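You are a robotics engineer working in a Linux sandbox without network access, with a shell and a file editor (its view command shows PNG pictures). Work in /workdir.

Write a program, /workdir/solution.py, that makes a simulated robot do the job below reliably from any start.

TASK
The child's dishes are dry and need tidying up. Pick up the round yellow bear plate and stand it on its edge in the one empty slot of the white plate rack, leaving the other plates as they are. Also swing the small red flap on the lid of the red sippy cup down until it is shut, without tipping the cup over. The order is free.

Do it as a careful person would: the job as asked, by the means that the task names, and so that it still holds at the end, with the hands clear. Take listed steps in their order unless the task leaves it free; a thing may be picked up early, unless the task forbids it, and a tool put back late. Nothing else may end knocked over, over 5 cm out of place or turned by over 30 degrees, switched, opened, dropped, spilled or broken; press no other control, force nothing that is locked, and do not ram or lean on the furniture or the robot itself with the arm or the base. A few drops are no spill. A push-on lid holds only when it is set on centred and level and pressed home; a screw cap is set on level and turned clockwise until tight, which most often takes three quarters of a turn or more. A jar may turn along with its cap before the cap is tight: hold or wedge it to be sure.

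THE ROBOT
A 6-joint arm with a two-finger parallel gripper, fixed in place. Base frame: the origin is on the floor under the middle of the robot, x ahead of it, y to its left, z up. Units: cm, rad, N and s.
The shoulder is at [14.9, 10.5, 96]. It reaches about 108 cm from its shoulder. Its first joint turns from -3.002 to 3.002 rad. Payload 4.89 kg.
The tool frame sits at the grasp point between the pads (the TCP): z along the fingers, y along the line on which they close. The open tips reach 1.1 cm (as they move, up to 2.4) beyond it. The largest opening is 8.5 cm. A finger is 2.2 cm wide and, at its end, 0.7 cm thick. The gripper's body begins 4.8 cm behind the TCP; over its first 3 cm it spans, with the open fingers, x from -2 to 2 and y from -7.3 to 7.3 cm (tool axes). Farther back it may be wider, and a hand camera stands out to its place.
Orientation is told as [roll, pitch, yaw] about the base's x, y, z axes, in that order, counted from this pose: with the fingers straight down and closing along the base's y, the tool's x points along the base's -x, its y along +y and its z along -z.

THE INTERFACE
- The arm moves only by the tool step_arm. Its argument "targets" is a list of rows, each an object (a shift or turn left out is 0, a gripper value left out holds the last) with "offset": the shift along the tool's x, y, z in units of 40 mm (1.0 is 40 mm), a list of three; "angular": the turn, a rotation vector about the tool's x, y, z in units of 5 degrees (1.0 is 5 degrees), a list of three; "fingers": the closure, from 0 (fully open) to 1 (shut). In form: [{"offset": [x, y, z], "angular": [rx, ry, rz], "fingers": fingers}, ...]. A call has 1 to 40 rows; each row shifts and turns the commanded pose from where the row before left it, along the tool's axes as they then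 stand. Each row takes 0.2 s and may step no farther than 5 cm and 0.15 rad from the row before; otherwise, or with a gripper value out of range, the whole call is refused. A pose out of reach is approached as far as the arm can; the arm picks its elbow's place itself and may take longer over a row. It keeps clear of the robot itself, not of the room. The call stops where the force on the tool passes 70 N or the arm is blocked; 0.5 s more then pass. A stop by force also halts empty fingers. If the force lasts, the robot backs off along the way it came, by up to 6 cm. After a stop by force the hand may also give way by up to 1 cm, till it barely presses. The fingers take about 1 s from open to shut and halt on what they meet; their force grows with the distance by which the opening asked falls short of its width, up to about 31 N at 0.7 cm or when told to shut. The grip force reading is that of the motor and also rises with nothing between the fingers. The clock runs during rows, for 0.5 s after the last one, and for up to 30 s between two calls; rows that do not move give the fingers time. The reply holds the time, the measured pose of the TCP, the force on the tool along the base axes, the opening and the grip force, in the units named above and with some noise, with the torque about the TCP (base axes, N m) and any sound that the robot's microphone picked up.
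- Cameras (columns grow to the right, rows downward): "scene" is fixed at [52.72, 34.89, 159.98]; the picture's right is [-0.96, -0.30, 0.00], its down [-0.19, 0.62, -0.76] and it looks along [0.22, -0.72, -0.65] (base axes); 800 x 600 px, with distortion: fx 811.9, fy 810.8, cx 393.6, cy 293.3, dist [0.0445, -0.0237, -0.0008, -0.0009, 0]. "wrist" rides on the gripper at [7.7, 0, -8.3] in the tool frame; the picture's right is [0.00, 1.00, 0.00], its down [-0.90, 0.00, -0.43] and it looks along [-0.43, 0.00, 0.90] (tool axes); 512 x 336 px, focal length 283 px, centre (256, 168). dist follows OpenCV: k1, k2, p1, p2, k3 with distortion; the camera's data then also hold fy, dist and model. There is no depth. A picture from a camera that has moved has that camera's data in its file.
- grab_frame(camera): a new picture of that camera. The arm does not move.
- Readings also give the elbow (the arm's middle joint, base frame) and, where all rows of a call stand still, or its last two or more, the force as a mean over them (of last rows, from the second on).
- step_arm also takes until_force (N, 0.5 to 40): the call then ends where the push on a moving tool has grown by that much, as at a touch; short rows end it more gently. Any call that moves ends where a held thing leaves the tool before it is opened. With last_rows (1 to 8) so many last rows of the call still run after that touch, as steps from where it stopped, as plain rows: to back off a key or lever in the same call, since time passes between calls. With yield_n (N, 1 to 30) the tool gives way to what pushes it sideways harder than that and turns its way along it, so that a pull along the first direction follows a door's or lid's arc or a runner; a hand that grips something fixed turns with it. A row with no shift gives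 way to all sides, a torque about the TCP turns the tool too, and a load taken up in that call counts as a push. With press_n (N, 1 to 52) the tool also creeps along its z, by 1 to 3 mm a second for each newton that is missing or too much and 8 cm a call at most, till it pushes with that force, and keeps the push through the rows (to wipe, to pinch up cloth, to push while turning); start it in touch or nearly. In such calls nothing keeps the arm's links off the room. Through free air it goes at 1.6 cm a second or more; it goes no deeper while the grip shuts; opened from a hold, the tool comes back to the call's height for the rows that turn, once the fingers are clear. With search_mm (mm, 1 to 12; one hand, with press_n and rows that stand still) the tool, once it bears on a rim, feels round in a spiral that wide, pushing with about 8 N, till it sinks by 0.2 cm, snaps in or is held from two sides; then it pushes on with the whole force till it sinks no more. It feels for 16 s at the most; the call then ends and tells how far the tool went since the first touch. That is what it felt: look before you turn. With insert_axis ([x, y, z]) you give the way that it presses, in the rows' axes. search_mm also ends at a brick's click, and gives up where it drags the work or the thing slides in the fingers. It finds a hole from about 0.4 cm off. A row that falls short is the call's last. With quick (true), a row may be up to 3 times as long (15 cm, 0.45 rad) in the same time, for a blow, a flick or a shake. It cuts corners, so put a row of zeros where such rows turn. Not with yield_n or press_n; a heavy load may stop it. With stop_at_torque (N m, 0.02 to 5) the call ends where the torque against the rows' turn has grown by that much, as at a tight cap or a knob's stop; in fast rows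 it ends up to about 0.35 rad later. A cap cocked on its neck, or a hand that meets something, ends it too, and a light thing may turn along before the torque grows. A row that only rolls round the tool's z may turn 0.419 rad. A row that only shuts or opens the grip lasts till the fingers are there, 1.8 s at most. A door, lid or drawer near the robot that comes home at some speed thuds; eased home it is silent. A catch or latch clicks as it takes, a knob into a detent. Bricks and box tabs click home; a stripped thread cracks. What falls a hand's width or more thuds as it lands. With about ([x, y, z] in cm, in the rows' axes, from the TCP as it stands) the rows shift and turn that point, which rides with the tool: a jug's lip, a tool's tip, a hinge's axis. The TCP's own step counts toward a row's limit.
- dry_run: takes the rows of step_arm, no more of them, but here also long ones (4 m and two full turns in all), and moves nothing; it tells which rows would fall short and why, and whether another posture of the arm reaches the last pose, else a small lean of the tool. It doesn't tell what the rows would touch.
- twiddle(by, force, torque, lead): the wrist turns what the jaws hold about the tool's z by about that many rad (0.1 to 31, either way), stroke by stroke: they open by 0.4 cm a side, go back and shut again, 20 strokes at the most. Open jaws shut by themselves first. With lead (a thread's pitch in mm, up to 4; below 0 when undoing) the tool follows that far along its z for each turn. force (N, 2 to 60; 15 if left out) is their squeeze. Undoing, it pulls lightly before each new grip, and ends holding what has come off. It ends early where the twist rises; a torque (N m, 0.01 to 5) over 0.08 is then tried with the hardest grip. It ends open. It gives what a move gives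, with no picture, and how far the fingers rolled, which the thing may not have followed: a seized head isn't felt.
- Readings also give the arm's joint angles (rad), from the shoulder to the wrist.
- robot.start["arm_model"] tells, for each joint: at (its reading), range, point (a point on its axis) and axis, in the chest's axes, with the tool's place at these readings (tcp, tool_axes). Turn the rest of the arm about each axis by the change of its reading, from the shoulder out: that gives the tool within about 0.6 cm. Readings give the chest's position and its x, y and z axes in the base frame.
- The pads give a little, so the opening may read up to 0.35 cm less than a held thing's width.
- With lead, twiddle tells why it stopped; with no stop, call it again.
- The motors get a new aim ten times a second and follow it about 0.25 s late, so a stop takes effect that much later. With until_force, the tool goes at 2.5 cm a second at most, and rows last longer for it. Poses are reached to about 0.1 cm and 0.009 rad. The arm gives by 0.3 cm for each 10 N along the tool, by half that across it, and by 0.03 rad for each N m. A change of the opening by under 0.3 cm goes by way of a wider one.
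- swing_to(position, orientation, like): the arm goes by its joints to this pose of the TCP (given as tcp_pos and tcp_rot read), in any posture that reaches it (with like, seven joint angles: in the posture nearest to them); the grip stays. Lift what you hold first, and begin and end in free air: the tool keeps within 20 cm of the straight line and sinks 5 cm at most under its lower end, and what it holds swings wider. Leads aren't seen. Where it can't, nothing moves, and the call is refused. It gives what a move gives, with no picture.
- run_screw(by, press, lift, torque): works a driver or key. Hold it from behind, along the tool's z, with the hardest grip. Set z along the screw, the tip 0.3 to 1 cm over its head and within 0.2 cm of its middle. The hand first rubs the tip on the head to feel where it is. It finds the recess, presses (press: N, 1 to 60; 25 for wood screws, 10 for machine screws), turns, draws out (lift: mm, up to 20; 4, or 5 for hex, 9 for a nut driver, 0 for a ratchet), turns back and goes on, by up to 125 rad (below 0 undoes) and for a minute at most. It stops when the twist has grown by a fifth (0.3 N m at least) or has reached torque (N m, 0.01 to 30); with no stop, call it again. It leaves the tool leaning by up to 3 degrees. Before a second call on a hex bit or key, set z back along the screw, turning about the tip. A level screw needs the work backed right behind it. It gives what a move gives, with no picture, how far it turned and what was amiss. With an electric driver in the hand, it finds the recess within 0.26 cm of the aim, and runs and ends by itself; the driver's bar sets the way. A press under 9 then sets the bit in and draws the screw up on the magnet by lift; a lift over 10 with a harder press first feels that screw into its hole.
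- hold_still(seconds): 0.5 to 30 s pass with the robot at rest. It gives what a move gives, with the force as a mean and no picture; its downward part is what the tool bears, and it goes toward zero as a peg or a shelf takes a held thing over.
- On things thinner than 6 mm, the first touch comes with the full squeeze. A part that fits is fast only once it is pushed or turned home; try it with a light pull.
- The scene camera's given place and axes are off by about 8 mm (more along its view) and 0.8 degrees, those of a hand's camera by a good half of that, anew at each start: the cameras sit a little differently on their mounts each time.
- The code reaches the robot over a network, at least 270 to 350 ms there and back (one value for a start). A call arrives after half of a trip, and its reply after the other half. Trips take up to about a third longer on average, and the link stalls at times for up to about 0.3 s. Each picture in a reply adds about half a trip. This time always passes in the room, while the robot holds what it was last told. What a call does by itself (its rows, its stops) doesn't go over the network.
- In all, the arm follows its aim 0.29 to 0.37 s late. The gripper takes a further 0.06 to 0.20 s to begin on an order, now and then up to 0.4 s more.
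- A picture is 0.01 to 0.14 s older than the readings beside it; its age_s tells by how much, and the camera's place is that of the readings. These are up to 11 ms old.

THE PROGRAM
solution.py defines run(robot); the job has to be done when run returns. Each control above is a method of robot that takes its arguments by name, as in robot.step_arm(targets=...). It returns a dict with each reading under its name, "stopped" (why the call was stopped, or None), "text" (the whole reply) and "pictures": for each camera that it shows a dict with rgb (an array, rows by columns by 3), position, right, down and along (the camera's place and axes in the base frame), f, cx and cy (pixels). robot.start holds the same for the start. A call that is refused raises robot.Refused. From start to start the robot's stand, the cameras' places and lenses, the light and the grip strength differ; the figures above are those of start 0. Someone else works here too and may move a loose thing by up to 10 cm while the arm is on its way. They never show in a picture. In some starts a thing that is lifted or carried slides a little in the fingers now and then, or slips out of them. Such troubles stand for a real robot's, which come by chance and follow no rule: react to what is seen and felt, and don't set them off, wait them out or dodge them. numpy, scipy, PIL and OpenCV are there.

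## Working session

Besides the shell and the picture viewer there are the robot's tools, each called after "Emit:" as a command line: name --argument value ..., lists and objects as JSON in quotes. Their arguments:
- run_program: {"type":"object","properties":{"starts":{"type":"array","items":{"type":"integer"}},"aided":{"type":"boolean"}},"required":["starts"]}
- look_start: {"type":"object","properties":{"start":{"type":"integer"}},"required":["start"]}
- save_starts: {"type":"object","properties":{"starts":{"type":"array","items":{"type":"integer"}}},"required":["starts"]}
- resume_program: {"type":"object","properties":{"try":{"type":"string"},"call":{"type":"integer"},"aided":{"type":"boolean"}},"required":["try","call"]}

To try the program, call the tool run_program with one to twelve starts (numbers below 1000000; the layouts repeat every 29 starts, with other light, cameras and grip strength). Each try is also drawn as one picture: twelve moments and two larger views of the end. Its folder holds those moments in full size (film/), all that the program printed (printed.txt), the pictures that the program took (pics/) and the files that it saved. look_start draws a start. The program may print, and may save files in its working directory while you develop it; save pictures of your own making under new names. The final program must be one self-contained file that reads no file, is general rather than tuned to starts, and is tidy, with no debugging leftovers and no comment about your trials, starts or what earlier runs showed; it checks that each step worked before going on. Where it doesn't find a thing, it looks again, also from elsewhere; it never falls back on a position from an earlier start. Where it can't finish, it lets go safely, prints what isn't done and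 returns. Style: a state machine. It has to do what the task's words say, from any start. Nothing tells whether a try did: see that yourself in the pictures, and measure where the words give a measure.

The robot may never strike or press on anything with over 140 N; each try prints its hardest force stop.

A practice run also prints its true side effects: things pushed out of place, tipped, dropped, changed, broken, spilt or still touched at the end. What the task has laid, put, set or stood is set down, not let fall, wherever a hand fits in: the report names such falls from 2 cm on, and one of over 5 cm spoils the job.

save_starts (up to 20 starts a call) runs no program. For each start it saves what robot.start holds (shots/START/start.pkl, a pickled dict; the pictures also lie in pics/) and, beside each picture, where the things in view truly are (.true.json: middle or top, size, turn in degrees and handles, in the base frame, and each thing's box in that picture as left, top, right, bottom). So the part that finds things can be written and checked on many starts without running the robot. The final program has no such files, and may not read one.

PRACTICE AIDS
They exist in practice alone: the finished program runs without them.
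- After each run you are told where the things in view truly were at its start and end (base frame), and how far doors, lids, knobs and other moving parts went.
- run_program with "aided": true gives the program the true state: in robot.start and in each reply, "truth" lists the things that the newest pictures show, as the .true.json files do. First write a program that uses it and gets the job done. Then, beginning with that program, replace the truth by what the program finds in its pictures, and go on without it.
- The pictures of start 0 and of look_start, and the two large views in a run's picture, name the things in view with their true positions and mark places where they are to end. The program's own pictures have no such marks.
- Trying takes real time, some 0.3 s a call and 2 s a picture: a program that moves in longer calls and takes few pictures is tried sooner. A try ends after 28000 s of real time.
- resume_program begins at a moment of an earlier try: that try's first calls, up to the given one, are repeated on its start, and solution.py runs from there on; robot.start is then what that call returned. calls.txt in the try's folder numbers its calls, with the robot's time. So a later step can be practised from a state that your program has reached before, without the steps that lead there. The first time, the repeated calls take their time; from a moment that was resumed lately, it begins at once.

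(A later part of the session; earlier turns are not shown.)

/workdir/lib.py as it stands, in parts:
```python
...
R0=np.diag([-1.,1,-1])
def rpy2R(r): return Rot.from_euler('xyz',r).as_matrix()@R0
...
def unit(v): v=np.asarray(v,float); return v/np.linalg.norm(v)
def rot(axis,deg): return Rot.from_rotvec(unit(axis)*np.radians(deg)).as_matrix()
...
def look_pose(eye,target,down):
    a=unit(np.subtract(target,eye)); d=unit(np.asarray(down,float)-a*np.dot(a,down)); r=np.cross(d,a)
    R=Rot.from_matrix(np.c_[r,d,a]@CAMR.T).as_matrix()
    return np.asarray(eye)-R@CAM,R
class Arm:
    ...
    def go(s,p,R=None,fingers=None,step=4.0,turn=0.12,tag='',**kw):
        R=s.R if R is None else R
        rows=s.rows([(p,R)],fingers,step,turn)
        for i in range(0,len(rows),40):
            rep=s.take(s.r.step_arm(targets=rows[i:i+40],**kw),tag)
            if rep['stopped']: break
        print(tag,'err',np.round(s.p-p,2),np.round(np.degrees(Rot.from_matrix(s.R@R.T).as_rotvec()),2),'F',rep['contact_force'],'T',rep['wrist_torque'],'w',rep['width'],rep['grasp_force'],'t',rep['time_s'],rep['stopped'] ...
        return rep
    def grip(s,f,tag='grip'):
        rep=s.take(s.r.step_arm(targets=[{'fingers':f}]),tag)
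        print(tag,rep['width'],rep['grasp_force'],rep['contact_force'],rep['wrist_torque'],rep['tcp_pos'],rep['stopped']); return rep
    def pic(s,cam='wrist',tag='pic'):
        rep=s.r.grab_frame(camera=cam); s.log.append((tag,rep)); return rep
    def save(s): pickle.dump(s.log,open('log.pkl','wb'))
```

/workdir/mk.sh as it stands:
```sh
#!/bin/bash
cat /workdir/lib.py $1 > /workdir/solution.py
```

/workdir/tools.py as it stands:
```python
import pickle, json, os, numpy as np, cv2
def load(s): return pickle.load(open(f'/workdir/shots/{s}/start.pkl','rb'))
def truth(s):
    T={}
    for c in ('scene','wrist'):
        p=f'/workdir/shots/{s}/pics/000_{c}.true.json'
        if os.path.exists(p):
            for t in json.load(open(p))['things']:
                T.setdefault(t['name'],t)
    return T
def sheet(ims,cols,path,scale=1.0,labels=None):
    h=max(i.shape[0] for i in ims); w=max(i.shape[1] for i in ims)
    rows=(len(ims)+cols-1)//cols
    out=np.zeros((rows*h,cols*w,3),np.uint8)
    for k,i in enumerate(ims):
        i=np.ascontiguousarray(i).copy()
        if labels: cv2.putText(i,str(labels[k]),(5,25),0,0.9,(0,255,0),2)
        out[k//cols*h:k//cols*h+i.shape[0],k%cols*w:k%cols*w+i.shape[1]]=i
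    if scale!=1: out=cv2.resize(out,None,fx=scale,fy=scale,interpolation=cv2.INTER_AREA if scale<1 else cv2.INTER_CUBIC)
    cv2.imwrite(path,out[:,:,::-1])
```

View /workdir/runs/004_start0/film.png

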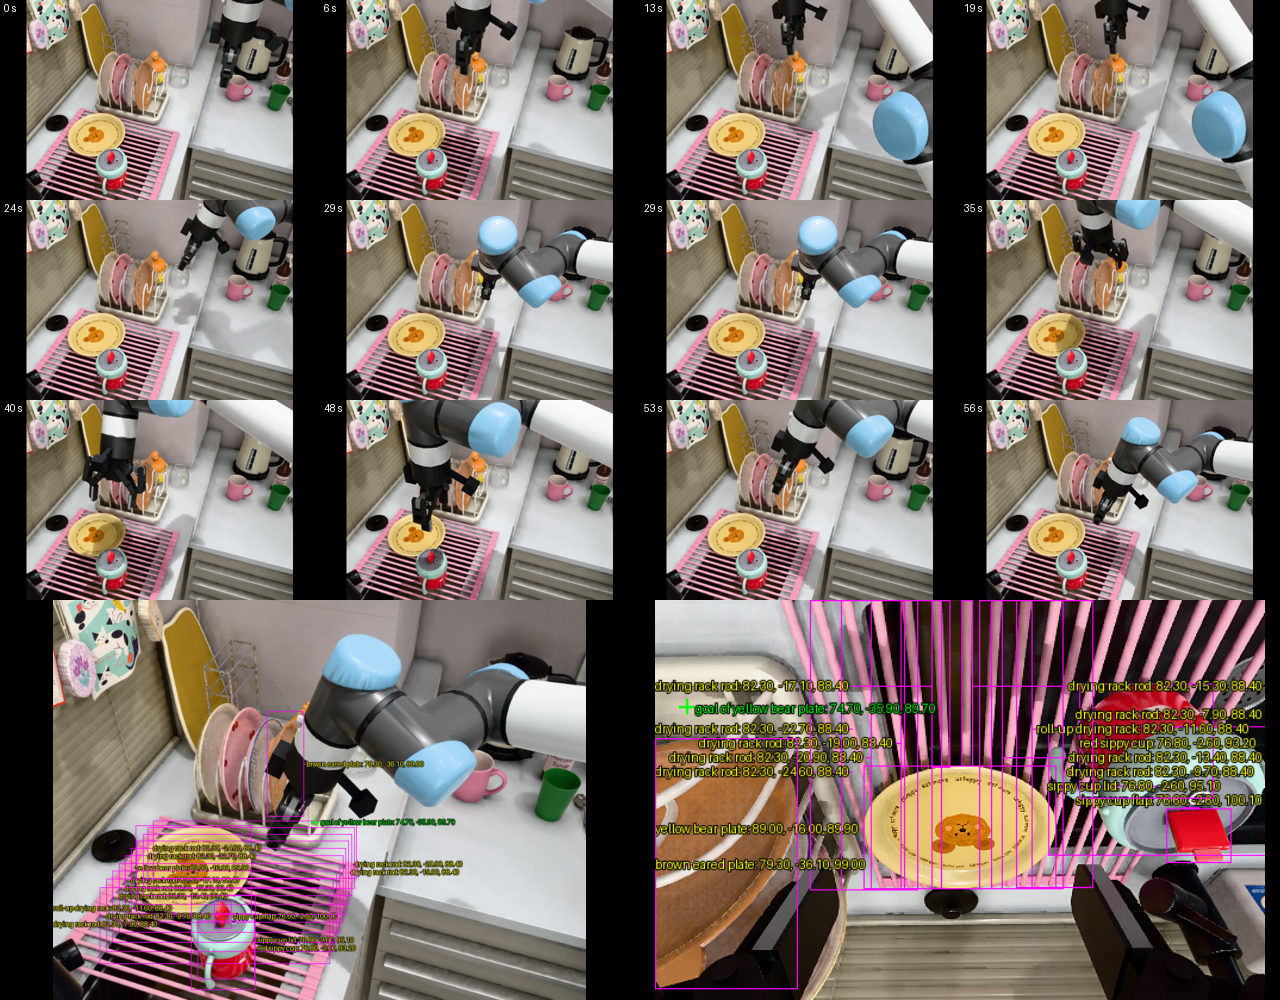

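```bash
cd /workdir; python3 -c "
from tools import *
L=pickle.load(open('runs/004_start0/log.pkl','rb'))
P=[(t,r['pictures']['wrist']) for t,r in L if t.startswith('w')]
sheet([p['rgb'] for t,p in P[:6]],2,'tmp/a.png',1.9,[t for t,p in P[:6]])
sheet([p['rgb'] for t,p in P[6:]],2,'tmp/b.png',1.9,[t for t,p in P[6:]])
for t,r in L:
  if t in('v2','v3'): print(r['text'])
"
```

```text
time_s: 14.4
tcp_pos: [73.41, -33.69, 118.58]
tcp_rot: [-0.007, 0.1, -0.002]
contact_force: [0.3, 0.1, 0.7]
wrist_torque: [-0.01, -0.01, 0.01]
width: 8.54
grasp_force: 0.1
joint angles: [-0.621, 0.888, 0.0, 0.127, 0.939, 1.634, -0.618]
elbow: [32.98, -18.45, 122.99]
out of reach, approached as far as the arm can: row 1 (row 1: joint 3 at its end (1 is at the shoulder); short by 2.5 cm and 0.017 rad)
joints allow a turn about the tool's z of: [3.665, -2.443]
chest position: [0.0, 0.0, 95.99]
chest axes: [[1.0, 0.0, 0.0], [0.0, 1.0, 0.0], [0.0, 0.0, 1.0]]
time_s: 18.8
tcp_pos: [73.44, -33.69, 118.47]
tcp_rot: [-0.01, 0.108, -0.002]
contact_force: [0.1, -0.1, 0.3]
wrist_torque: [0.02, 0.02, -0.02]
width: 8.54
grasp_force: 0.2
joint angles: [-0.62, 0.918, 0.0, 0.07, 0.906, 1.642, -0.616]
elbow: [34.01, -18.97, 121.68]
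out of reach, approached as far as the arm can: row 1 (row 1: joint 3 at its end (1 is at the shoulder); short by 1.8 cm and 0.105 rad)
joints allow a turn about the tool's z of: [3.665, -2.443]
chest position: [0.0, 0.0, 95.99]
chest axes: [[1.0, 0.0, 0.0], [0.0, 1.0, 0.0], [0.0, 0.0, 1.0]]
```

View /workdir/tmp/a.png

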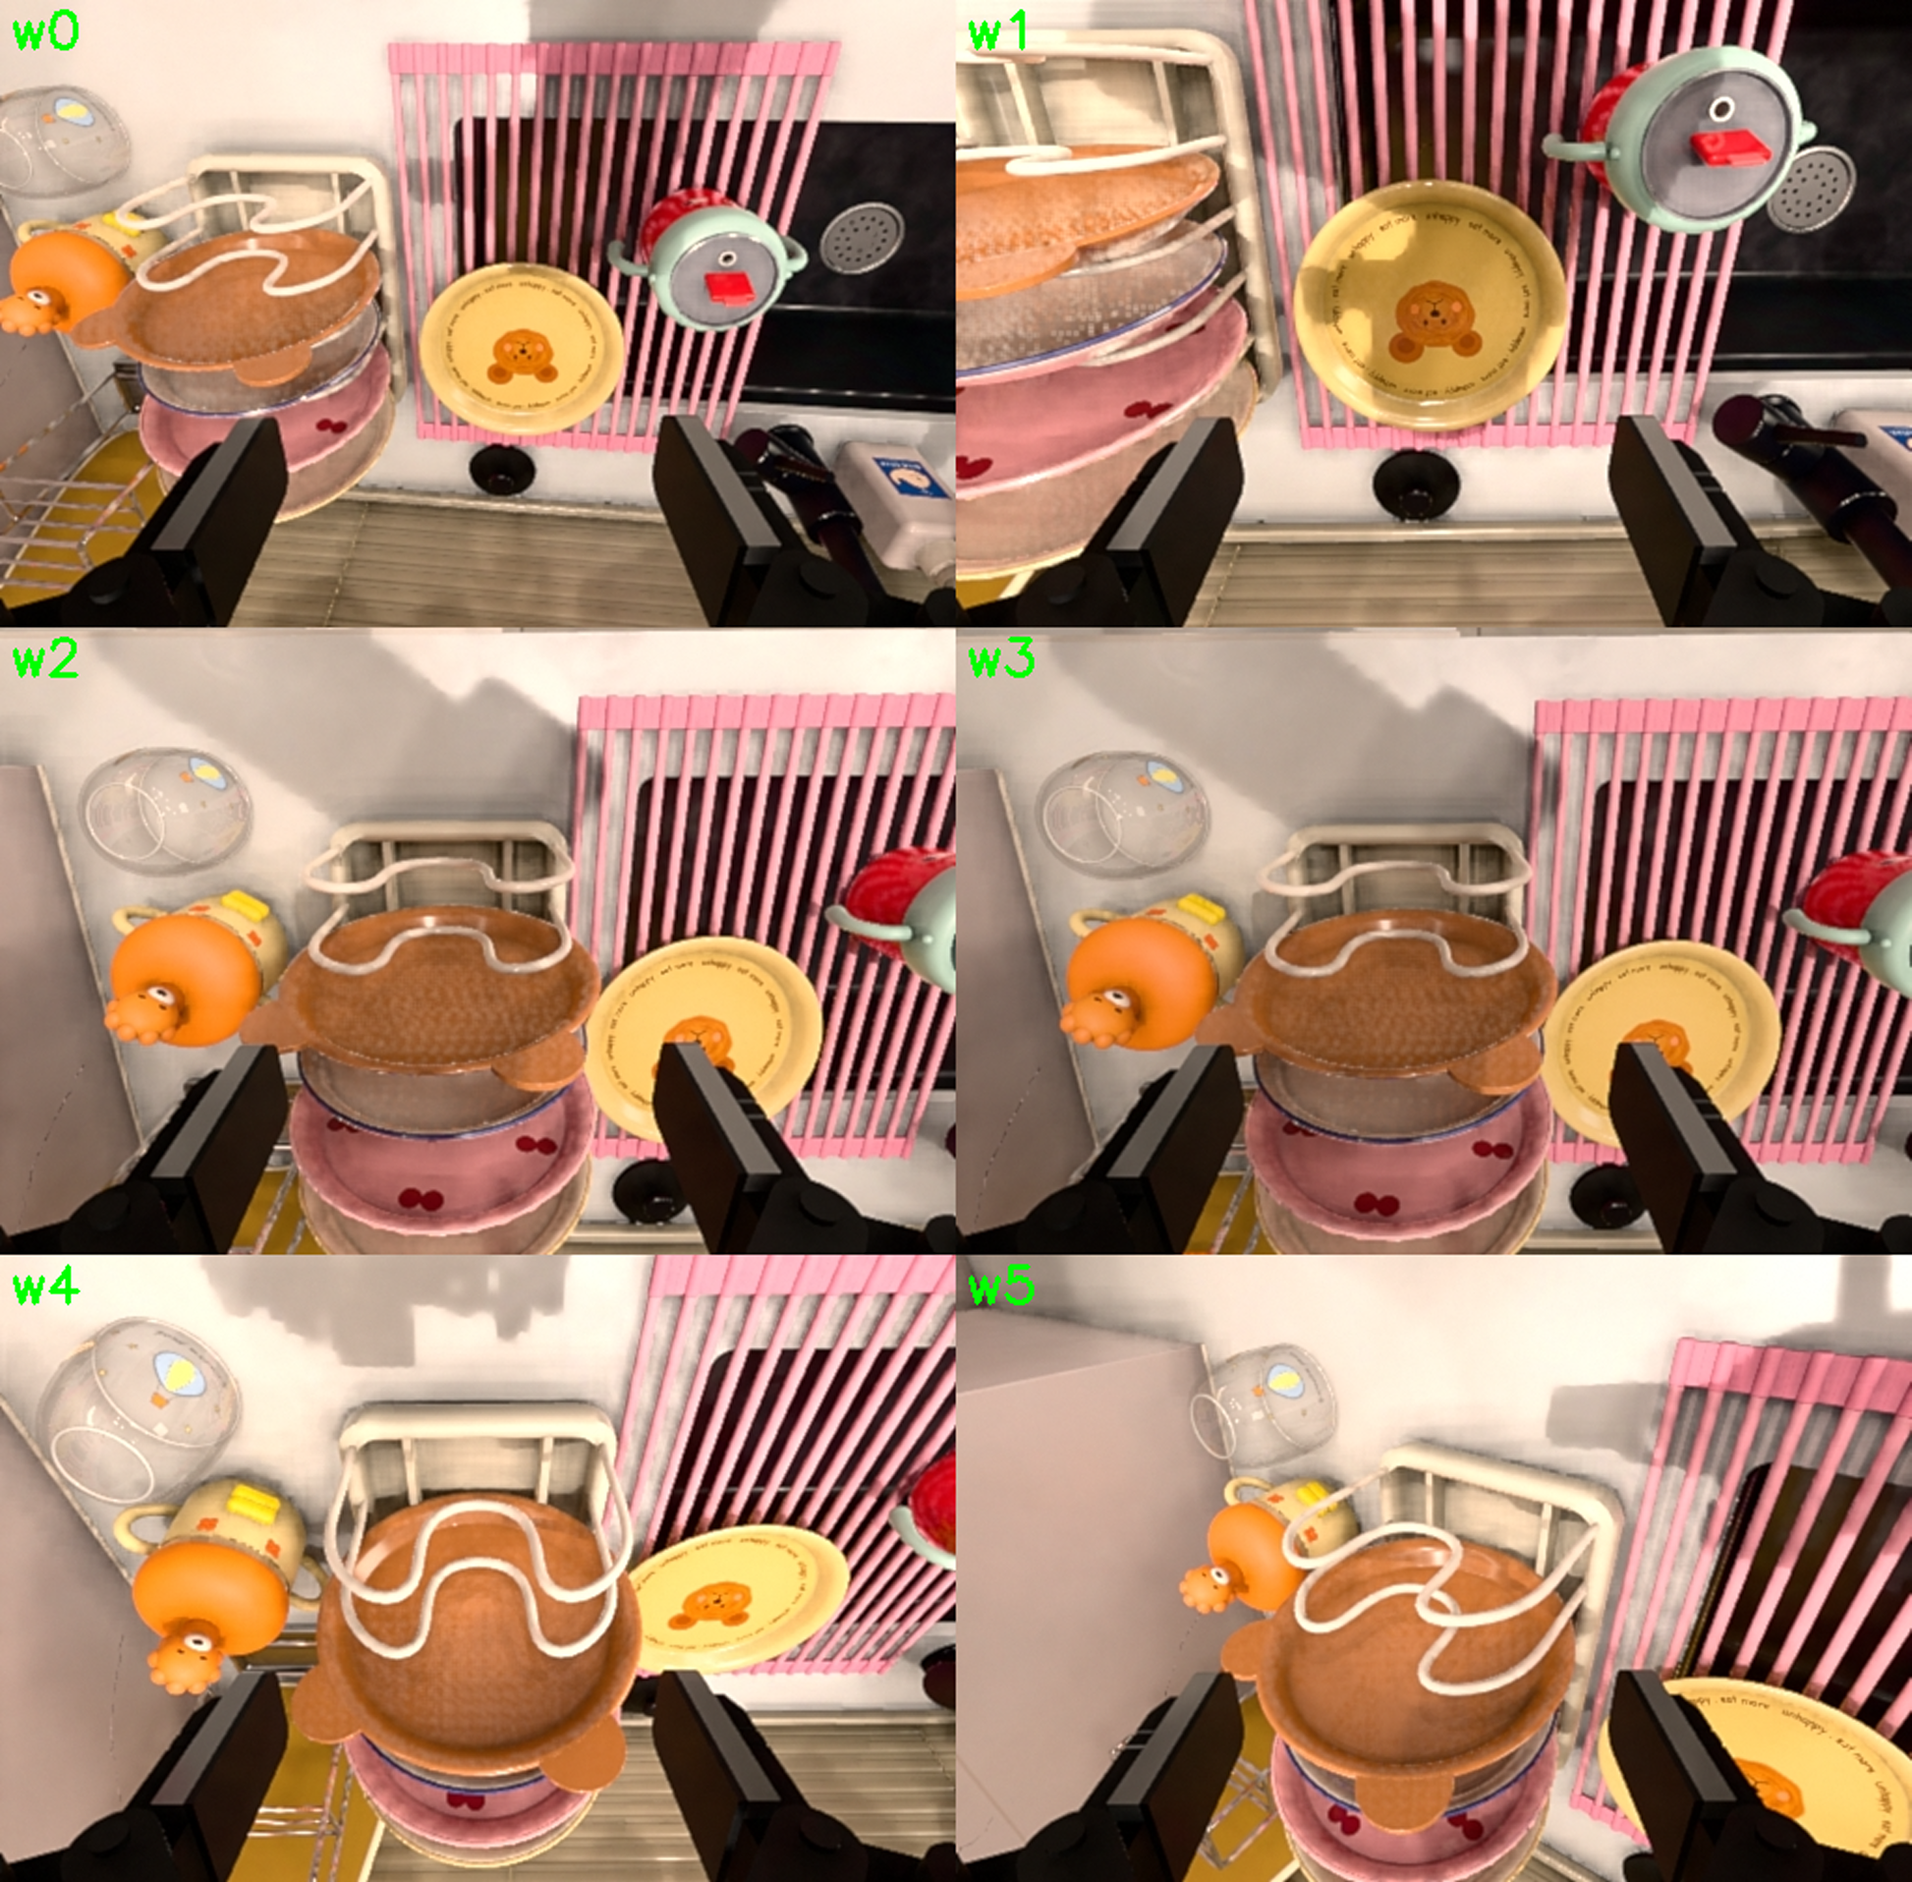

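View /workdir/tmp/b.png

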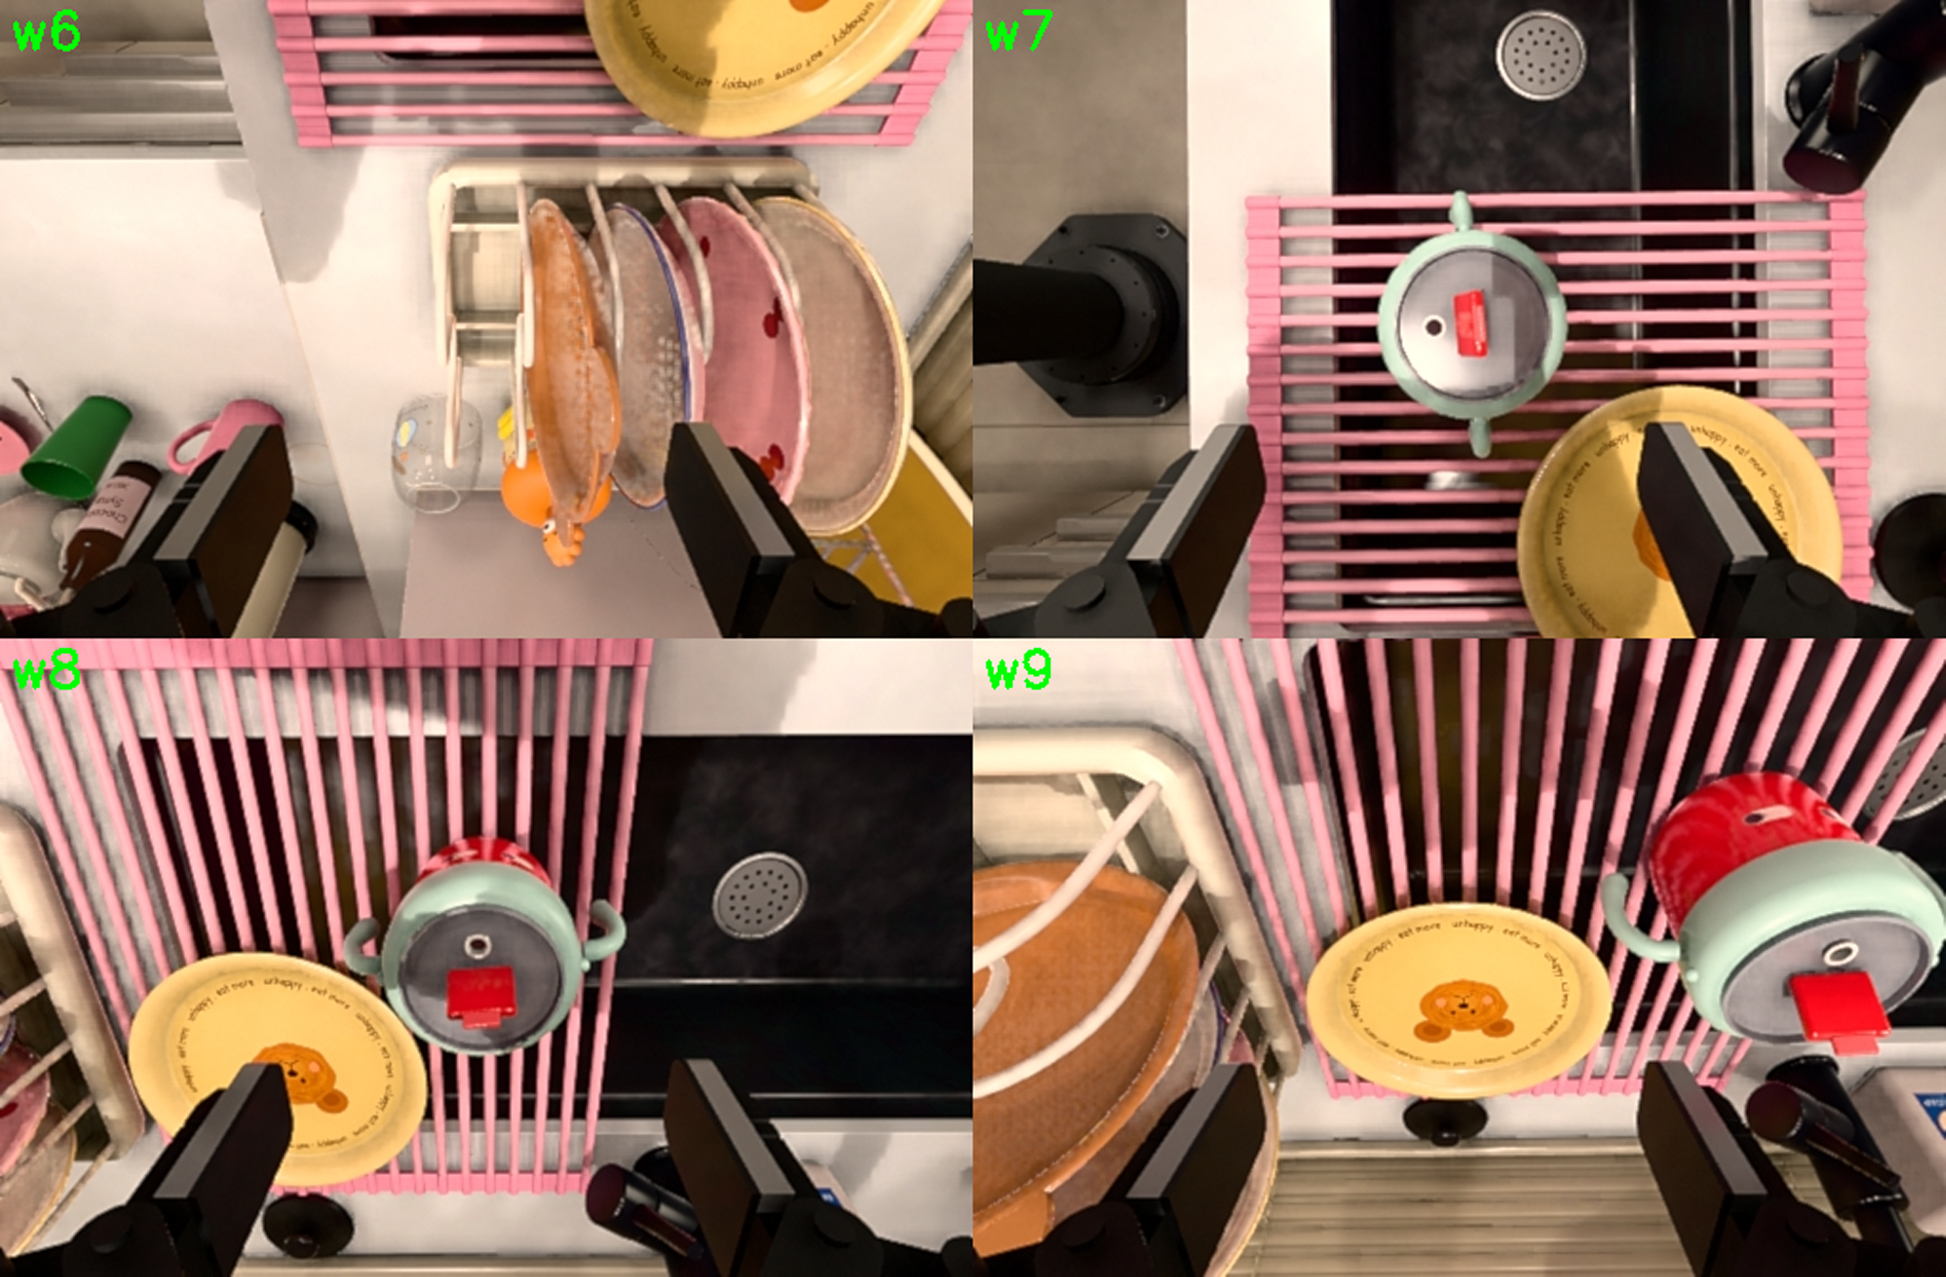

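```bash
cd /workdir; cat > ba.py <<'E'
from tools import *
from lib import *
from scipy.optimize import least_squares
def cam(p,h=np.zeros(6)):
    A=np.c_[p['right'],p['down'],p['along']]
    U,_,V=np.linalg.svd(A);A=U@V
    return p['position']+A@h[:3], A@Rot.from_rotvec(h[3:6]).as_matrix()
def proj(p,X,h=np.zeros(6)):
    c,A=cam(p,h); Y=(np.atleast_2d(X)-c)@A
    return Y[:,:2]/Y[:,2:]*p['f']+[p['cx'],p['cy']]
def ray(p,uv,h=np.zeros(6)):
    c,A=cam(p,h); uv=np.atleast_2d(uv)
    d=np.c_[(uv-[p['cx'],p['cy']])/p['f'],np.ones(len(uv))]@A.T
    return c,d/np.linalg.norm(d,axis=1)[:,None]
def matches(P):
    sift=cv2.SIFT_create(contrastThreshold=0.02,enable_precise_upscale=True)
    F=[]
    for p in P:
        g=cv2.cvtColor(p['rgb'],cv2.COLOR_RGB2GRAY)
        k,d=sift.detectAndCompute(g,None); F.append((np.array([x.pt for x in k]),d))
    M=[]
    for i in range(len(P)):
        for j in range(i):
            if np.linalg.norm(P[i]['position']-P[j]['position'])<3: continue
            m=cv2.BFMatcher().knnMatch(F[i][1],F[j][1],k=2)
            m=[a for a,b in m if a.distance<0.75*b.distance]
            if not m: continue
            a=F[i][0][[x.queryIdx for x in m]];b=F[j][0][[x.trainIdx for x in m]]
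            ok=np.linalg.norm(a-b,axis=1)>3
            M.append((i,j,a[ok],b[ok]))
    return M
def epi(P,M,h,off=0):
    r=[]
    for i,j,a,b in M:
        c1,d1=ray(P[i],a+off,h);c2,d2=ray(P[j],b+off,h); t=unit(c2-c1)
        n1=np.cross(t,d1);n2=np.cross(t,d2)
        r.append(np.sum(n1*d2,1)/np.sqrt(np.sum(n1**2,1)+np.sum(n2**2,1))*283)
    return np.concatenate(r)
def calib(P,verbose=True):
    M=matches(P); h=np.zeros(6)
    for sc in (3,1.5,0.7,0.4):
        s=least_squares(lambda h:np.r_[epi(P,M,h),h[:3]/3,h[3:]/0.05],h,loss='cauchy',f_scale=sc); h=s.x
    r=epi(P,M,h)
    if verbose: print(len(r),(abs(r)<1).sum(),np.median(abs(r)),np.round(h[:3],3),np.round(np.degrees(h[3:]),3),'sd',np.round(np.sqrt(np.diag(np.linalg.inv(s.jac.T@s.jac)))*0.4*[1,1,1,57,57,57],3))
    return h
def tri(obs,h):
    A=np.zeros((3,3));b=np.zeros(3)
    for p,uv in obs:
        c,d=ray(p,uv,h);d=d[0];Q=np.eye(3)-np.outer(d,d);A+=Q;b+=Q@c
    return np.linalg.solve(A,b)
def wrists(run):
    L=pickle.load(open(f'/workdir/runs/{run}/log.pkl','rb'))
    return [r['pictures']['wrist'] for t,r in L if 'wrist' in r.get('pictures',{})]
if __name__=='__main__':
    P=wrists('004_start0')
    h=calib(P); np.save('tmp/h0.npy',h)
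    calib(P[:6]);calib(P[5:])
E
python3 ba.py
cat > kin.py <<'E'
import numpy as np
from scipy.spatial.transform import Rotation as Rot
class Kin:
    def __init__(s,start):
        m=start['arm_model']; s.at=np.array(m['at']); s.pt=np.array(m['point'])+start['chest position']; s.ax=np.array(m['axis'])
        s.rng=np.array(m['range']); s.tcp=np.array(m['tcp'])+start['chest position']; s.axes=np.array(m['tool_axes']).T
    def fk(s,q):
        R=np.eye(3);t=np.zeros(3);pts=[];axs=[]
        for i in range(7):
            p=R@s.pt[i]+t;a=R@s.ax[i];pts.append(p);axs.append(a)
            Q=Rot.from_rotvec(a*(q[i]-s.at[i])).as_matrix()
            R=Q@R;t=Q@(t-p)+p
        return R@s.tcp+t,R@s.axes,np.array(pts),np.array(axs)
    def ik(s,p,R,q):
        q=np.array(q,float)
        for _ in range(100):
            x,A,pts,axs=s.fk(q)
            e=np.r_[p-x,30*Rot.from_matrix(R@A.T).as_rotvec()]
            if np.linalg.norm(e)<1e-3:break
            J=np.r_[np.cross(axs,x-pts).T,30*axs.T]
            dq=J.T@np.linalg.solve(J@J.T+0.5*np.eye(6),e)
            q+=dq*min(1,0.3/abs(dq).max()); q[:6]=np.clip(q,s.rng[:,0],s.rng[:,1])[:6]
        return q,np.linalg.norm(e)
def rim_pose(az,el,flip):
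    """tool z heads along azimuth az (deg), dipping el below level; closing line in the upright plane"""
    a=np.radians(az);e=np.radians(el)
    z=np.array([np.cos(a)*np.cos(e),np.sin(a)*np.cos(e),-np.sin(e)])
    x=np.array([np.sin(a),-np.cos(a),0])*flip
    return np.c_[x,np.cross(z,x),z]
E
python3 - <<'E'
import sys; sys.path.insert(0,'/workdir')
from tools import *; from kin import *
np.set_printoptions(precision=2,suppress=True,linewidth=200)
K=Kin(load(0))
L=pickle.load(open('/workdir/runs/004_start0/log.pkl','rb'))
for t,r in L[3:40:6]:
    if 'tcp_pos' in r: print(K.fk(r['joint angles'])[0]-r['tcp_pos'])
for off in ((0,0),(5,5),(-5,5)):
  print('layout',off)
  for name,p,az,el in (('grasp',(80,-16,90.5),0,45),('grasp',(80,-16,90.5),-20,45),('grasp',(80,-16,90.5),20,45),('over',(74.7,-35.9,124),0,45),('in',(74.7,-35.9,108),0,45),('over back',(74.7,-35.9,124),180,45),('side',(74.7,-26,112),-90,45)):
    for flip in (1,-1):
        q,e=K.ik(np.add(p,(*off,0)),rim_pose(az,el,flip),K.at); print(name,az,flip,q,round(e,2),K.fk(q)[2][3:].round(0).tolist())
E
```

```text
2608 394 24.55136192549196 [ 0.11   0.096 -0.332] [0.198 0.021 0.373] sd [0.024 0.05  0.042 0.051 0.033 0.033]
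824 157 15.783745208502426 [-0.634  0.242 -0.372] [ 0.134 -0.05   0.4  ] sd [0.578 0.211 0.114 0.129 0.108 0.06 ]
674 52 45.844927900147354 [-0.589  0.907  0.531] [0.913 0.708 0.086] sd [0.04  0.039 0.047 0.062 0.053 0.084]
[0.03 0.02 0.  ]
[0.   0.08 0.04]
[-0.04 -0.08  0.02]
[-0.07 -0.02 -0.02]
[ 0.   -0.01 -0.03]
[ 0.01 -0.    0.03]
[ 0.03  0.01 -0.03]
layout (0, 0)
grasp 0 1 [-0.5   0.61  0.    1.82  3.15  1.22 -1.94] 0.0 [[28.0, -11.0, 131.0], [50.0, -24.0, 101.0], [56.0, -12.0, 101.0], [70.0, -16.0, 101.0]]
grasp 0 -1 [-0.5   0.61  0.    1.82  3.15  1.22  1.2 ] 0.0 [[28.0, -11.0, 131.0], [50.0, -24.0, 101.0], [56.0, -12.0, 101.0], [70.0, -16.0, 101.0]]
grasp -20 1 [-0.4   0.62  0.    1.81  3.22  1.53 -1.61] 0.0 [[29.0, -9.0, 130.0], [52.0, -19.0, 101.0], [57.0, -7.0, 101.0], [71.0, -13.0, 101.0]]
grasp -20 -1 [-0.4   0.62  0.    1.81  3.22  1.53  1.53] 0.0 [[29.0, -9.0, 130.0], [52.0, -19.0, 101.0], [57.0, -7.0, 101.0], [71.0, -13.0, 101.0]]
grasp 20 1 [-0.58  0.62  0.    1.76  2.91  0.97 -2.33] 0.0 [[27.0, -13.0, 131.0], [50.0, -28.0, 102.0], [57.0, -17.0, 102.0], [71.0, -19.0, 101.0]]
grasp 20 -1 [-0.58  0.62  0.    1.76  2.91  0.97  0.81] 0.0 [[27.0, -13.0, 131.0], [50.0, -28.0, 102.0], [57.0, -17.0, 102.0], [71.0, -19.0, 101.0]]
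over 0 1 [-0.82  0.33  0.    1.25  2.18  1.03 -2.22] 0.0 [[16.0, -10.0, 136.0], [43.0, -38.0, 135.0], [52.0, -30.0, 135.0], [65.0, -36.0, 134.0]]
over 0 -1 [-0.82  0.33  0.    1.25  2.18  1.03  0.92] 0.0 [[16.0, -10.0, 136.0], [43.0, -38.0, 135.0], [52.0, -30.0, 135.0], [65.0, -36.0, 134.0]]
in 0 1 [-0.82  0.41  0.    1.56  2.57  1.03 -2.22] 0.0 [[18.0, -12.0, 135.0], [43.0, -38.0, 119.0], [52.0, -30.0, 119.0], [65.0, -36.0, 118.0]]
in 0 -1 [-0.82  0.41  0.    1.56  2.57  1.03  0.92] 0.0 [[18.0, -12.0, 135.0], [43.0, -38.0, 119.0], [52.0, -30.0, 119.0], [65.0, -36.0, 118.0]]
over back 180 1 [-0.6   1.95  0.    0.03 -1.15  1.86  1.25] 82.02 [[39.0, -22.0, 80.0], [69.0, -42.0, 64.0], [76.0, -31.0, 64.0], [66.0, -28.0, 74.0]]
over back 180 -1 [-0.5   1.95  0.    0.03 -1.15  2.18 -1.86] 83.05 [[41.0, -18.0, 80.0], [73.0, -35.0, 64.0], [79.0, -24.0, 64.0], [67.0, -24.0, 72.0]]
side -90 1 [-0.32  0.49  0.    1.27  2.07  2.31 -0.44] 0.0 [[25.0, -6.0, 134.0], [62.0, -18.0, 126.0], [66.0, -6.0, 126.0], [75.0, -16.0, 122.0]]
side -90 -1 [-0.32  0.49  0.    1.27  2.07  2.31  2.7 ] 0.0 [[25.0, -6.0, 134.0], [62.0, -18.0, 126.0], [66.0, -6.0, 126.0], [75.0, -16.0, 122.0]]
layout (5, 5)
grasp 0 1 [-0.39  0.68  0.    1.69  3.12  1.3  -1.85] 0.0 [[31.0, -10.0, 129.0], [56.0, -20.0, 101.0], [61.0, -8.0, 101.0], [75.0, -11.0, 101.0]]
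grasp 0 -1 [-0.39  0.68  0.    1.69  3.12  1.3   1.29] 0.0 [[31.0, -10.0, 129.0], [56.0, -20.0, 101.0], [61.0, -8.0, 101.0], [75.0, -11.0, 101.0]]
grasp -20 1 [-0.3   0.7   0.    1.67  3.15  1.61 -1.53] 0.0 [[32.0, -7.0, 129.0], [58.0, -15.0, 101.0], [62.0, -3.0, 101.0], [76.0, -8.0, 101.0]]
grasp -20 -1 [-0.3   0.7   0.    1.67  3.15  1.61  1.61] 0.0 [[32.0, -7.0, 129.0], [58.0, -15.0, 101.0], [62.0, -3.0, 101.0], [76.0, -8.0, 101.0]]
grasp 20 1 [-0.47  0.69  0.    1.64  2.93  1.03 -2.22] 0.0 [[30.0, -12.0, 129.0], [56.0, -24.0, 102.0], [62.0, -13.0, 102.0], [76.0, -14.0, 101.0]]
grasp 20 -1 [-0.47  0.69  0.    1.64  2.93  1.03  0.92] 0.0 [[30.0, -12.0, 129.0], [56.0, -24.0, 102.0], [62.0, -13.0, 102.0], [76.0, -14.0, 101.0]]
over 0 1 [-0.71  0.38  0.    1.2   2.23  1.09 -2.12] 0.0 [[19.0, -10.0, 135.0], [48.0, -35.0, 135.0], [57.0, -26.0, 135.0], [70.0, -31.0, 134.0]]
over 0 -1 [-0.71  0.38  0.    1.2   2.23  1.09  1.03] 0.0 [[19.0, -10.0, 135.0], [48.0, -35.0, 135.0], [57.0, -26.0, 135.0], [70.0, -31.0, 134.0]]
in 0 1 [-0.71  0.46  0.    1.5   2.61  1.09 -2.12] 0.0 [[21.0, -12.0, 134.0], [48.0, -35.0, 119.0], [57.0, -26.0, 119.0], [70.0, -31.0, 118.0]]
in 0 -1 [-0.71  0.46  0.    1.5   2.61  1.09  1.03] 0.0 [[21.0, -12.0, 134.0], [48.0, -35.0, 119.0], [57.0, -26.0, 119.0], [70.0, -31.0, 118.0]]
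over back 180 1 [-0.55  1.95  0.    0.03 -1.15  1.75  1.27] 82.09 [[40.0, -20.0, 80.0], [70.0, -39.0, 64.0], [77.0, -28.0, 64.0], [68.0, -24.0, 74.0]]
over back 180 -1 [-0.43  1.95  0.    0.03 -1.15  2.14 -1.78] 82.53 [[42.0, -16.0, 80.0], [75.0, -30.0, 64.0], [80.0, -19.0, 64.0], [69.0, -20.0, 73.0]]
side -90 1 [-0.24  0.6   0.    1.08  1.91  2.33 -0.33] 0.0 [[29.0, -5.0, 131.0], [67.0, -14.0, 127.0], [70.0, -2.0, 127.0], [80.0, -11.0, 122.0]]
side -90 -1 [-0.24  0.6   0.    1.08  1.91  2.33  2.81] 0.0 [[29.0, -5.0, 131.0], [67.0, -14.0, 127.0], [70.0, -2.0, 127.0], [80.0, -11.0, 122.0]]
layout (-5, 5)
grasp 0 1 [-0.46  0.52  0.    2.    3.25  1.25 -1.91] 0.0 [[25.0, -9.0, 133.0], [46.0, -19.0, 101.0], [51.0, -8.0, 101.0], [65.0, -11.0, 101.0]]
grasp 0 -1 [-0.46  0.52  0.    2.    3.25  1.25  1.23] 0.0 [[25.0, -9.0, 133.0], [46.0, -19.0, 101.0], [51.0, -8.0, 101.0], [65.0, -11.0, 101.0]]
grasp -20 1 [-0.35  0.54  0.    1.99  3.31  1.57 -1.57] 0.0 [[27.0, -7.0, 133.0], [48.0, -15.0, 101.0], [52.0, -3.0, 101.0], [66.0, -8.0, 101.0]]
grasp -20 -1 [-0.35  0.54  0.    1.99  3.31  1.57  1.57] 0.0 [[27.0, -7.0, 133.0], [48.0, -15.0, 101.0], [52.0, -3.0, 101.0], [66.0, -8.0, 101.0]]
grasp 20 1 [-0.55  0.52  0.    1.95  3.02  0.98 -2.3 ] 0.0 [[24.0, -10.0, 133.0], [45.0, -23.0, 102.0], [52.0, -12.0, 102.0], [66.0, -14.0, 101.0]]
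grasp 20 -1 [-0.55  0.52  0.    1.95  3.02  0.98  0.84] 0.0 [[24.0, -10.0, 133.0], [45.0, -23.0, 102.0], [52.0, -12.0, 102.0], [66.0, -14.0, 101.0]]
over 0 1 [-0.83  0.16  0.    1.47  2.23  1.02 -2.23] 0.0 [[11.0, -5.0, 138.0], [38.0, -33.0, 136.0], [47.0, -25.0, 136.0], [60.0, -31.0, 134.0]]
over 0 -1 [-0.83  0.16  0.    1.47  2.23  1.02  0.91] 0.0 [[11.0, -5.0, 138.0], [38.0, -33.0, 136.0], [47.0, -25.0, 136.0], [60.0, -31.0, 134.0]]
in 0 1 [-0.83  0.26  0.    1.77  2.63  1.02 -2.23] 0.0 [[14.0, -8.0, 137.0], [38.0, -33.0, 120.0], [47.0, -25.0, 120.0], [60.0, -31.0, 118.0]]
in 0 -1 [-0.83  0.26  0.    1.77  2.63  1.02  0.91] 0.0 [[14.0, -8.0, 137.0], [38.0, -33.0, 120.0], [47.0, -25.0, 120.0], [60.0, -31.0, 118.0]]
over back 180 1 [-0.55  1.95  0.    0.03 -1.15  1.93  1.27] 81.21 [[40.0, -20.0, 80.0], [70.0, -39.0, 64.0], [77.0, -28.0, 64.0], [67.0, -26.0, 73.0]]
over back 180 -1 [-0.49  1.95  0.    0.03 -1.15  2.11 -1.9 ] 82.38 [[41.0, -18.0, 80.0], [73.0, -35.0, 64.0], [79.0, -24.0, 64.0], [67.0, -23.0, 73.0]]
side -90 1 [-0.27  0.35  0.    1.46  2.07  2.32 -0.38] 0.0 [[20.0, -3.0, 136.0], [57.0, -14.0, 127.0], [60.0, -1.0, 127.0], [70.0, -11.0, 122.0]]
side -90 -1 [-0.27  0.35  0.    1.46  2.07  2.32  2.77] 0.0 [[20.0, -3.0, 136.0], [57.0, -14.0, 127.0], [60.0, -1.0, 127.0], [70.0, -11.0, 122.0]]
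```

```bash
cd /workdir; cat > e2.py <<'E'
def run(robot):
    a=Arm(robot)
    try:
        sc=robot.start['pictures']['scene']
        c=sc['position']; al=sc['along']
        p=c+al*48+sc['down']*4+sc['right']*0
        z=unit(sc['down']*1.0+al*0.0)
        z=-sc['right']; x=-sc['down']
        R=np.c_[x,np.cross(z,x),z]
        p=c+al*50+z*9
        a.go(p,R,tag='side'); a.pic('scene','s0')
        R2=R@rot([0,0,1],90)
        a.go(p,R2,tag='front'); a.pic('scene','s1')
        a.grip(0.65); a.pic('scene','s2'); a.pic('wrist','g2')
        a.grip(1); a.pic('scene','s3'); a.pic('wrist','g3')
        a.grip(0)
        a.go([55,-16,120],R0)
        views=[((55,-16,105),(85,-16,92),(0,0,1)),
               ((55,-16,92),(85,-16,88),(0,0,1)),
               ((66,-16,92.5),(89,-16,88),(0,0,1)),
               ((55,-16,105),(85,-16,92),(0,0,1)),
               ((52,-30,108),(75,-36,98),(0,0,1)),
               ((54,-44,112),(75,-36,98),(0,0,1)),
               ((58,-36,118),(75,-36,96),(1,0,0)),
               ]
        for k,(e,t,d) in enumerate(views):
            p,R=look_pose(e,t,d)
            rep=a.go(p,R,tag='v%d'%k)
            rep=a.pic('wrist','w%d'%k)
    finally: a.save()
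E
./mk.sh e2.py; python3 - <<'E'
import sys; sys.path.insert(0,'/workdir')
from tools import *; from kin import *; from lib import *
np.set_printoptions(precision=2,suppress=True,linewidth=200)
d=load(0);K=Kin(d);sc=d['pictures']['scene']
c=sc['position']; al=sc['along']
z=-sc['right']; x=-sc['down']
R=np.c_[x,np.cross(z,x),z]
p=c+al*50+z*9
q=K.at
for Q in (R,R@rot([0,0,1],90),R@rot([0,0,1],-90),R@rot([0,0,1],180)):
    q,e=K.ik(p,Q,K.at);print(p,q,e,K.fk(q)[2][3:].round(0).tolist())
views=[((55,-16,105),(85,-16,92),(0,0,1)),
               ((55,-16,92),(85,-16,88),(0,0,1)),
               ((66,-16,92.5),(89,-16,88),(0,0,1)),
               ((55,-16,105),(85,-16,92),(0,0,1)),
               ((52,-30,108),(75,-36,98),(0,0,1)),
               ((54,-44,112),(75,-36,98),(0,0,1)),
               ((58,-36,118),(75,-36,96),(1,0,0)),
               ]
for v in views:
    p,R=look_pose(*v);q,e=K.ik(p,R,K.at);print(p,q,round(e,2),K.fk(q)[2][3:].round(0).tolist())
E
```

```text
[ 72.52   1.35 127.36] [-0.44  0.19  0.    1.92  3.69  0.83 -2.43] 2.5570247665876117e-05 [[14.0, -3.0, 138.0], [44.0, -17.0, 117.0], [49.0, -6.0, 117.0], [59.0, -3.0, 127.0]]
[ 72.52   1.35 127.36] [-0.44  0.19  0.    1.92  3.69  0.83 -0.86] 3.016128317052167e-06 [[14.0, -3.0, 138.0], [44.0, -17.0, 117.0], [49.0, -6.0, 117.0], [59.0, -3.0, 127.0]]
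[ 72.52   1.35 127.36] [-0.44  0.19  0.    1.92  3.69  0.83  2.28] 5.0702053782781095e-05 [[14.0, -3.0, 138.0], [44.0, -17.0, 117.0], [49.0, -6.0, 117.0], [59.0, -3.0, 127.0]]
[ 72.52   1.35 127.36] [-0.44  0.19  0.    1.92  3.69  0.83  0.71] 8.248914629593316e-06 [[14.0, -3.0, 138.0], [44.0, -17.0, 117.0], [49.0, -6.0, 117.0], [59.0, -3.0, 127.0]]
[ 66.26 -16.   103.82] [-0.63  0.11  0.    2.06  2.78  1.17 -0.51] 0.0 [[10.0, -2.0, 138.0], [36.0, -21.0, 116.0], [44.0, -11.0, 116.0], [57.0, -16.0, 115.0]]
[ 66.15 -16.    93.94] [-0.7   0.42  0.    2.27  3.56  1.   -0.43] 0.0 [[20.0, -11.0, 135.0], [33.0, -22.0, 99.0], [41.0, -12.0, 99.0], [54.0, -16.0, 102.0]]
[ 77.25 -16.    93.76] [-0.55  0.56  0.    1.94  3.36  1.14 -0.35] 0.0 [[26.0, -11.0, 132.0], [46.0, -23.0, 101.0], [52.0, -13.0, 101.0], [66.0, -16.0, 102.0]]
[ 66.26 -16.   103.82] [-0.63  0.11  0.    2.06  2.78  1.17 -0.51] 0.0 [[10.0, -2.0, 138.0], [36.0, -21.0, 116.0], [44.0, -11.0, 116.0], [57.0, -16.0, 115.0]]
[ 62.91 -32.85 106.94] [-0.88  0.14  0.    1.93  2.7   1.17 -0.49] 0.0 [[10.0, -4.0, 138.0], [32.0, -31.0, 119.0], [42.0, -23.0, 119.0], [54.0, -30.0, 118.0]]
[ 64.24 -40.1  109.17] [-0.98  0.35  0.    1.42  1.91  1.02 -1.3 ] 0.0 [[15.0, -12.0, 136.0], [36.0, -44.0, 128.0], [47.0, -37.0, 128.0], [57.0, -43.0, 121.0]]
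[ 67.29 -36.   111.53] [-0.77  0.39  0.    1.22  1.77  1.42 -0.76] 0.0 [[18.0, -11.0, 135.0], [46.0, -38.0, 134.0], [55.0, -29.0, 134.0], [64.0, -36.0, 125.0]]
```

Emit:
run_program --starts '[0]'

```text
start 0: the program ran to its end; ended at 41 s after 26 calls; force stops 0; side effects: none; picture: runs/005_start0/film.png
truly, at the start (base frame, cm): yellow bear plate middle [89.0, -16.0, 89.9], turned -90.0 degrees; front plate rack slot top [74.7, -35.9, 89.7], turned -90.0 degrees; sippy cup flap middle [76.6, -2.6, 100.1], turned to 110.0 degrees (shut 0.0, open 120.0); brown eared plate middle [79.3, -36.1, 99.0], turned -90.0 degrees; sippy cup lid middle [76.8, -2.6, 95.1], turned -86.0 degrees; blue rimmed plate middle [83.5, -35.9, 98.2], turned -90.0 degrees; red sippy cup middle [76.8, -2.6, 93.2], turned -86.0 degrees; drying rack rod middle [82.3, -20.9, 88.4], turned to -0.0 degrees (shut -60.0, open 75.0); drying rack rod middle [82.3, -22.7, 88.4], turned to 0.0 degrees (shut -60.0, open 75.0); drying rack rod middle [82.3, -19.0, 88.4], turned to 0.0 degrees (shut -60.0, open 75.0); drying rack rod middle [82.3, -24.6, 88.4], turned to 0.0 degrees (shut -60.0, open 75.0); drying rack rod middle [82.3, -17.1, 88.4], turned to -0.0 degrees (shut -60.0, open 75.0)
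truly, at the end (base frame, cm): 
truly, parts that move: sippy cup flap turns from 0 (shut) to 120 (open) degrees: 110 at the start, 110 to 110 on the way, 110 at the end; drying rack rod turns from -60 (shut) to 75 (open) degrees: -0 at the start, -0 to -0 on the way, -0 at the end; drying rack rod turns from -60 (shut) to 75 (open) degrees: 0 at the start, 0 to 0 on the way, 0 at the end; drying rack rod turns from -60 (shut) to 75 (open) degrees: 0 at the start, 0 to 0 on the way, 0 at the end; drying rack rod turns from -60 (shut) to 75 (open) degrees: 0 at the start, 0 to 0 on the way, 0 at the end; drying rack rod turns from -60 (shut) to 75 (open) degrees: -0 at the start, -0 to -0 on the way, -0 at the end; tap spout turns from -35 (shut) to 75 (open) degrees: 0 at the start, 0 to 0 on the way, 0 at the end; tap lever turns from 0 (shut) to 28 (open) degrees: 0 at the start, 0 to 0 on the way, 0 at the end
side err [0.04 0.03 0.05] [ 0.03 -0.08 -0.13] F [0.3, 0.1, 0.0] T [-0.01, 0.01, 0.02] w 8.54 0.1 t 5.7 None []
front err [0.02 0.04 0.03] [-0.13 -0.1   0.07] F [-0.4, -0.4, -0.2] T [0.03, -0.02, 0.0] w 8.54 0.0 t 10.1 None []
grip 3.03 0.1 [0.3, 0.0, -1.2] [-0.01, 0.01, 0.01] [72.54, 1.39, 127.4] None
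grip 0.0 22.7 [-0.1, -0.5, 0.6] [-0.01, 0.01, 0.02] [72.52, 1.37, 127.3] None
grip 8.5 0.0 [-0.3, 0.0, -0.3] [-0.01, 0.0, -0.01] [72.52, 1.37, 127.31] None
 err [-0.02 -0.09  0.23] [-0.11  0.17  0.11] F [0.2, -0.1, 0.9] T [0.01, -0.01, -0.02] w 8.5 0.0 t 23.0 None []
v0 err [ 0.13  0.13 -0.05] [-0.04  0.08 -0.04] F [-0.1, -0.6, -0.2] T [-0.04, -0.01, -0.03] w 8.5 0.1 t 25.4 None []
v1 err [-0.04 -0.18  0.18] [ 0.    0.21 -0.17] F [0.5, 0.3, 0.9] T [-0.03, 0.0, -0.01] w 8.5 0.1 t 27.6 None []
v2 err [-0.06  0.1  -0.3 ] [ 0.24 -0.05  0.15] F [-0.8, 0.8, 0.1] T [-0.01, -0.02, -0.02] w 8.5 0.0 t 29.7 None []
v3 err [-0.19 -0.05  0.07] [-0.09 -0.21  0.04] F [0.1, -0.5, 0.1] T [0.01, 0.01, 0.03] w 8.5 0.1 t 32.1 None []
v4 err [ 0.15  0.21 -0.12] [ 0.07 -0.07  0.37] F [0.4, 0.1, 0.9] T [0.0, 0.04, 0.01] w 8.5 0.0 t 34.6 None []
v5 err [ 0.03 -0.04  0.06] [-0.1  -0.15 -0.38] F [0.7, 0.0, 0.1] T [0.0, 0.0, 0.02] w 8.5 0.0 t 37.3 None []
v6 err [ 0.   -0.08 -0.04] [-0.28  0.08 -0.06] F [-0.2, 0.2, 0.5] T [-0.03, 0.02, 0.02] w 8.5 0.0 t 39.9 None []
```

```bash
cd /workdir; cat >> ba.py <<'E'
def projs(p,X):
    A=np.c_[p['right'],p['down'],p['along']]
    Y=(np.atleast_2d(X)-p['position'])@A
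    K=np.array([[p['f'],0,p['cx']],[0,p['fy'],p['cy']],[0,0,1]])
    return cv2.projectPoints(Y,np.zeros(3),np.zeros(3),K,np.array(p['dist']))[0][:,0]
E
python3 - <<'E'
from ba import *
L=pickle.load(open('/workdir/runs/005_start0/log.pkl','rb'))
ims=[]
for i,(t,r) in enumerate(L):
    if 'tcp_pos' in r: p=np.array(r['tcp_pos']);R=rpy2R(r['tcp_rot'])
    if t in('s0','s1','s2','s3'):
        pic=r['pictures']['scene'];im=(255*(pic['rgb']/255.)**0.55).astype(np.uint8)
        ax=0 if t=='s0' else 1
        # resample onto the tool plane, 0.05 cm per px
        u,v=np.meshgrid(np.arange(-22,4,0.03),np.arange(-11,11,0.03))
        X=p+u.reshape(-1,1)*R[:,2]+v.reshape(-1,1)*R[:,ax]
        uv=projs(pic,X).reshape(*u.shape,2).astype(np.float32)
        o=cv2.remap(im,uv[...,0],uv[...,1],cv2.INTER_CUBIC)
        for k in range(-22,4,2):
            x=int((k+22)/0.03);o[::6,x]=(0,255,0);cv2.putText(o,str(k),(x,15),0,0.5,(0,255,0),1)
        for k in range(-10,11,2):
            x=int((k+11)/0.03);o[x,::6]=(0,255,0);cv2.putText(o,str(k),(0,x),0,0.5,(0,255,0),1)
        ims.append(o)
sheet(ims,2,'tmp/a.png')
P=[(t,r['pictures']['wrist']) for t,r in L if t[:1] in('w','g') and 'wrist' in r['pictures']]
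sheet([p['rgb'] for t,p in P if t!='w3' and t!='w0'],3,'tmp/b.png',1.25,[t for t,p in P if t!='w3' and t!='w0'])
E
```

```text
(no output)
```

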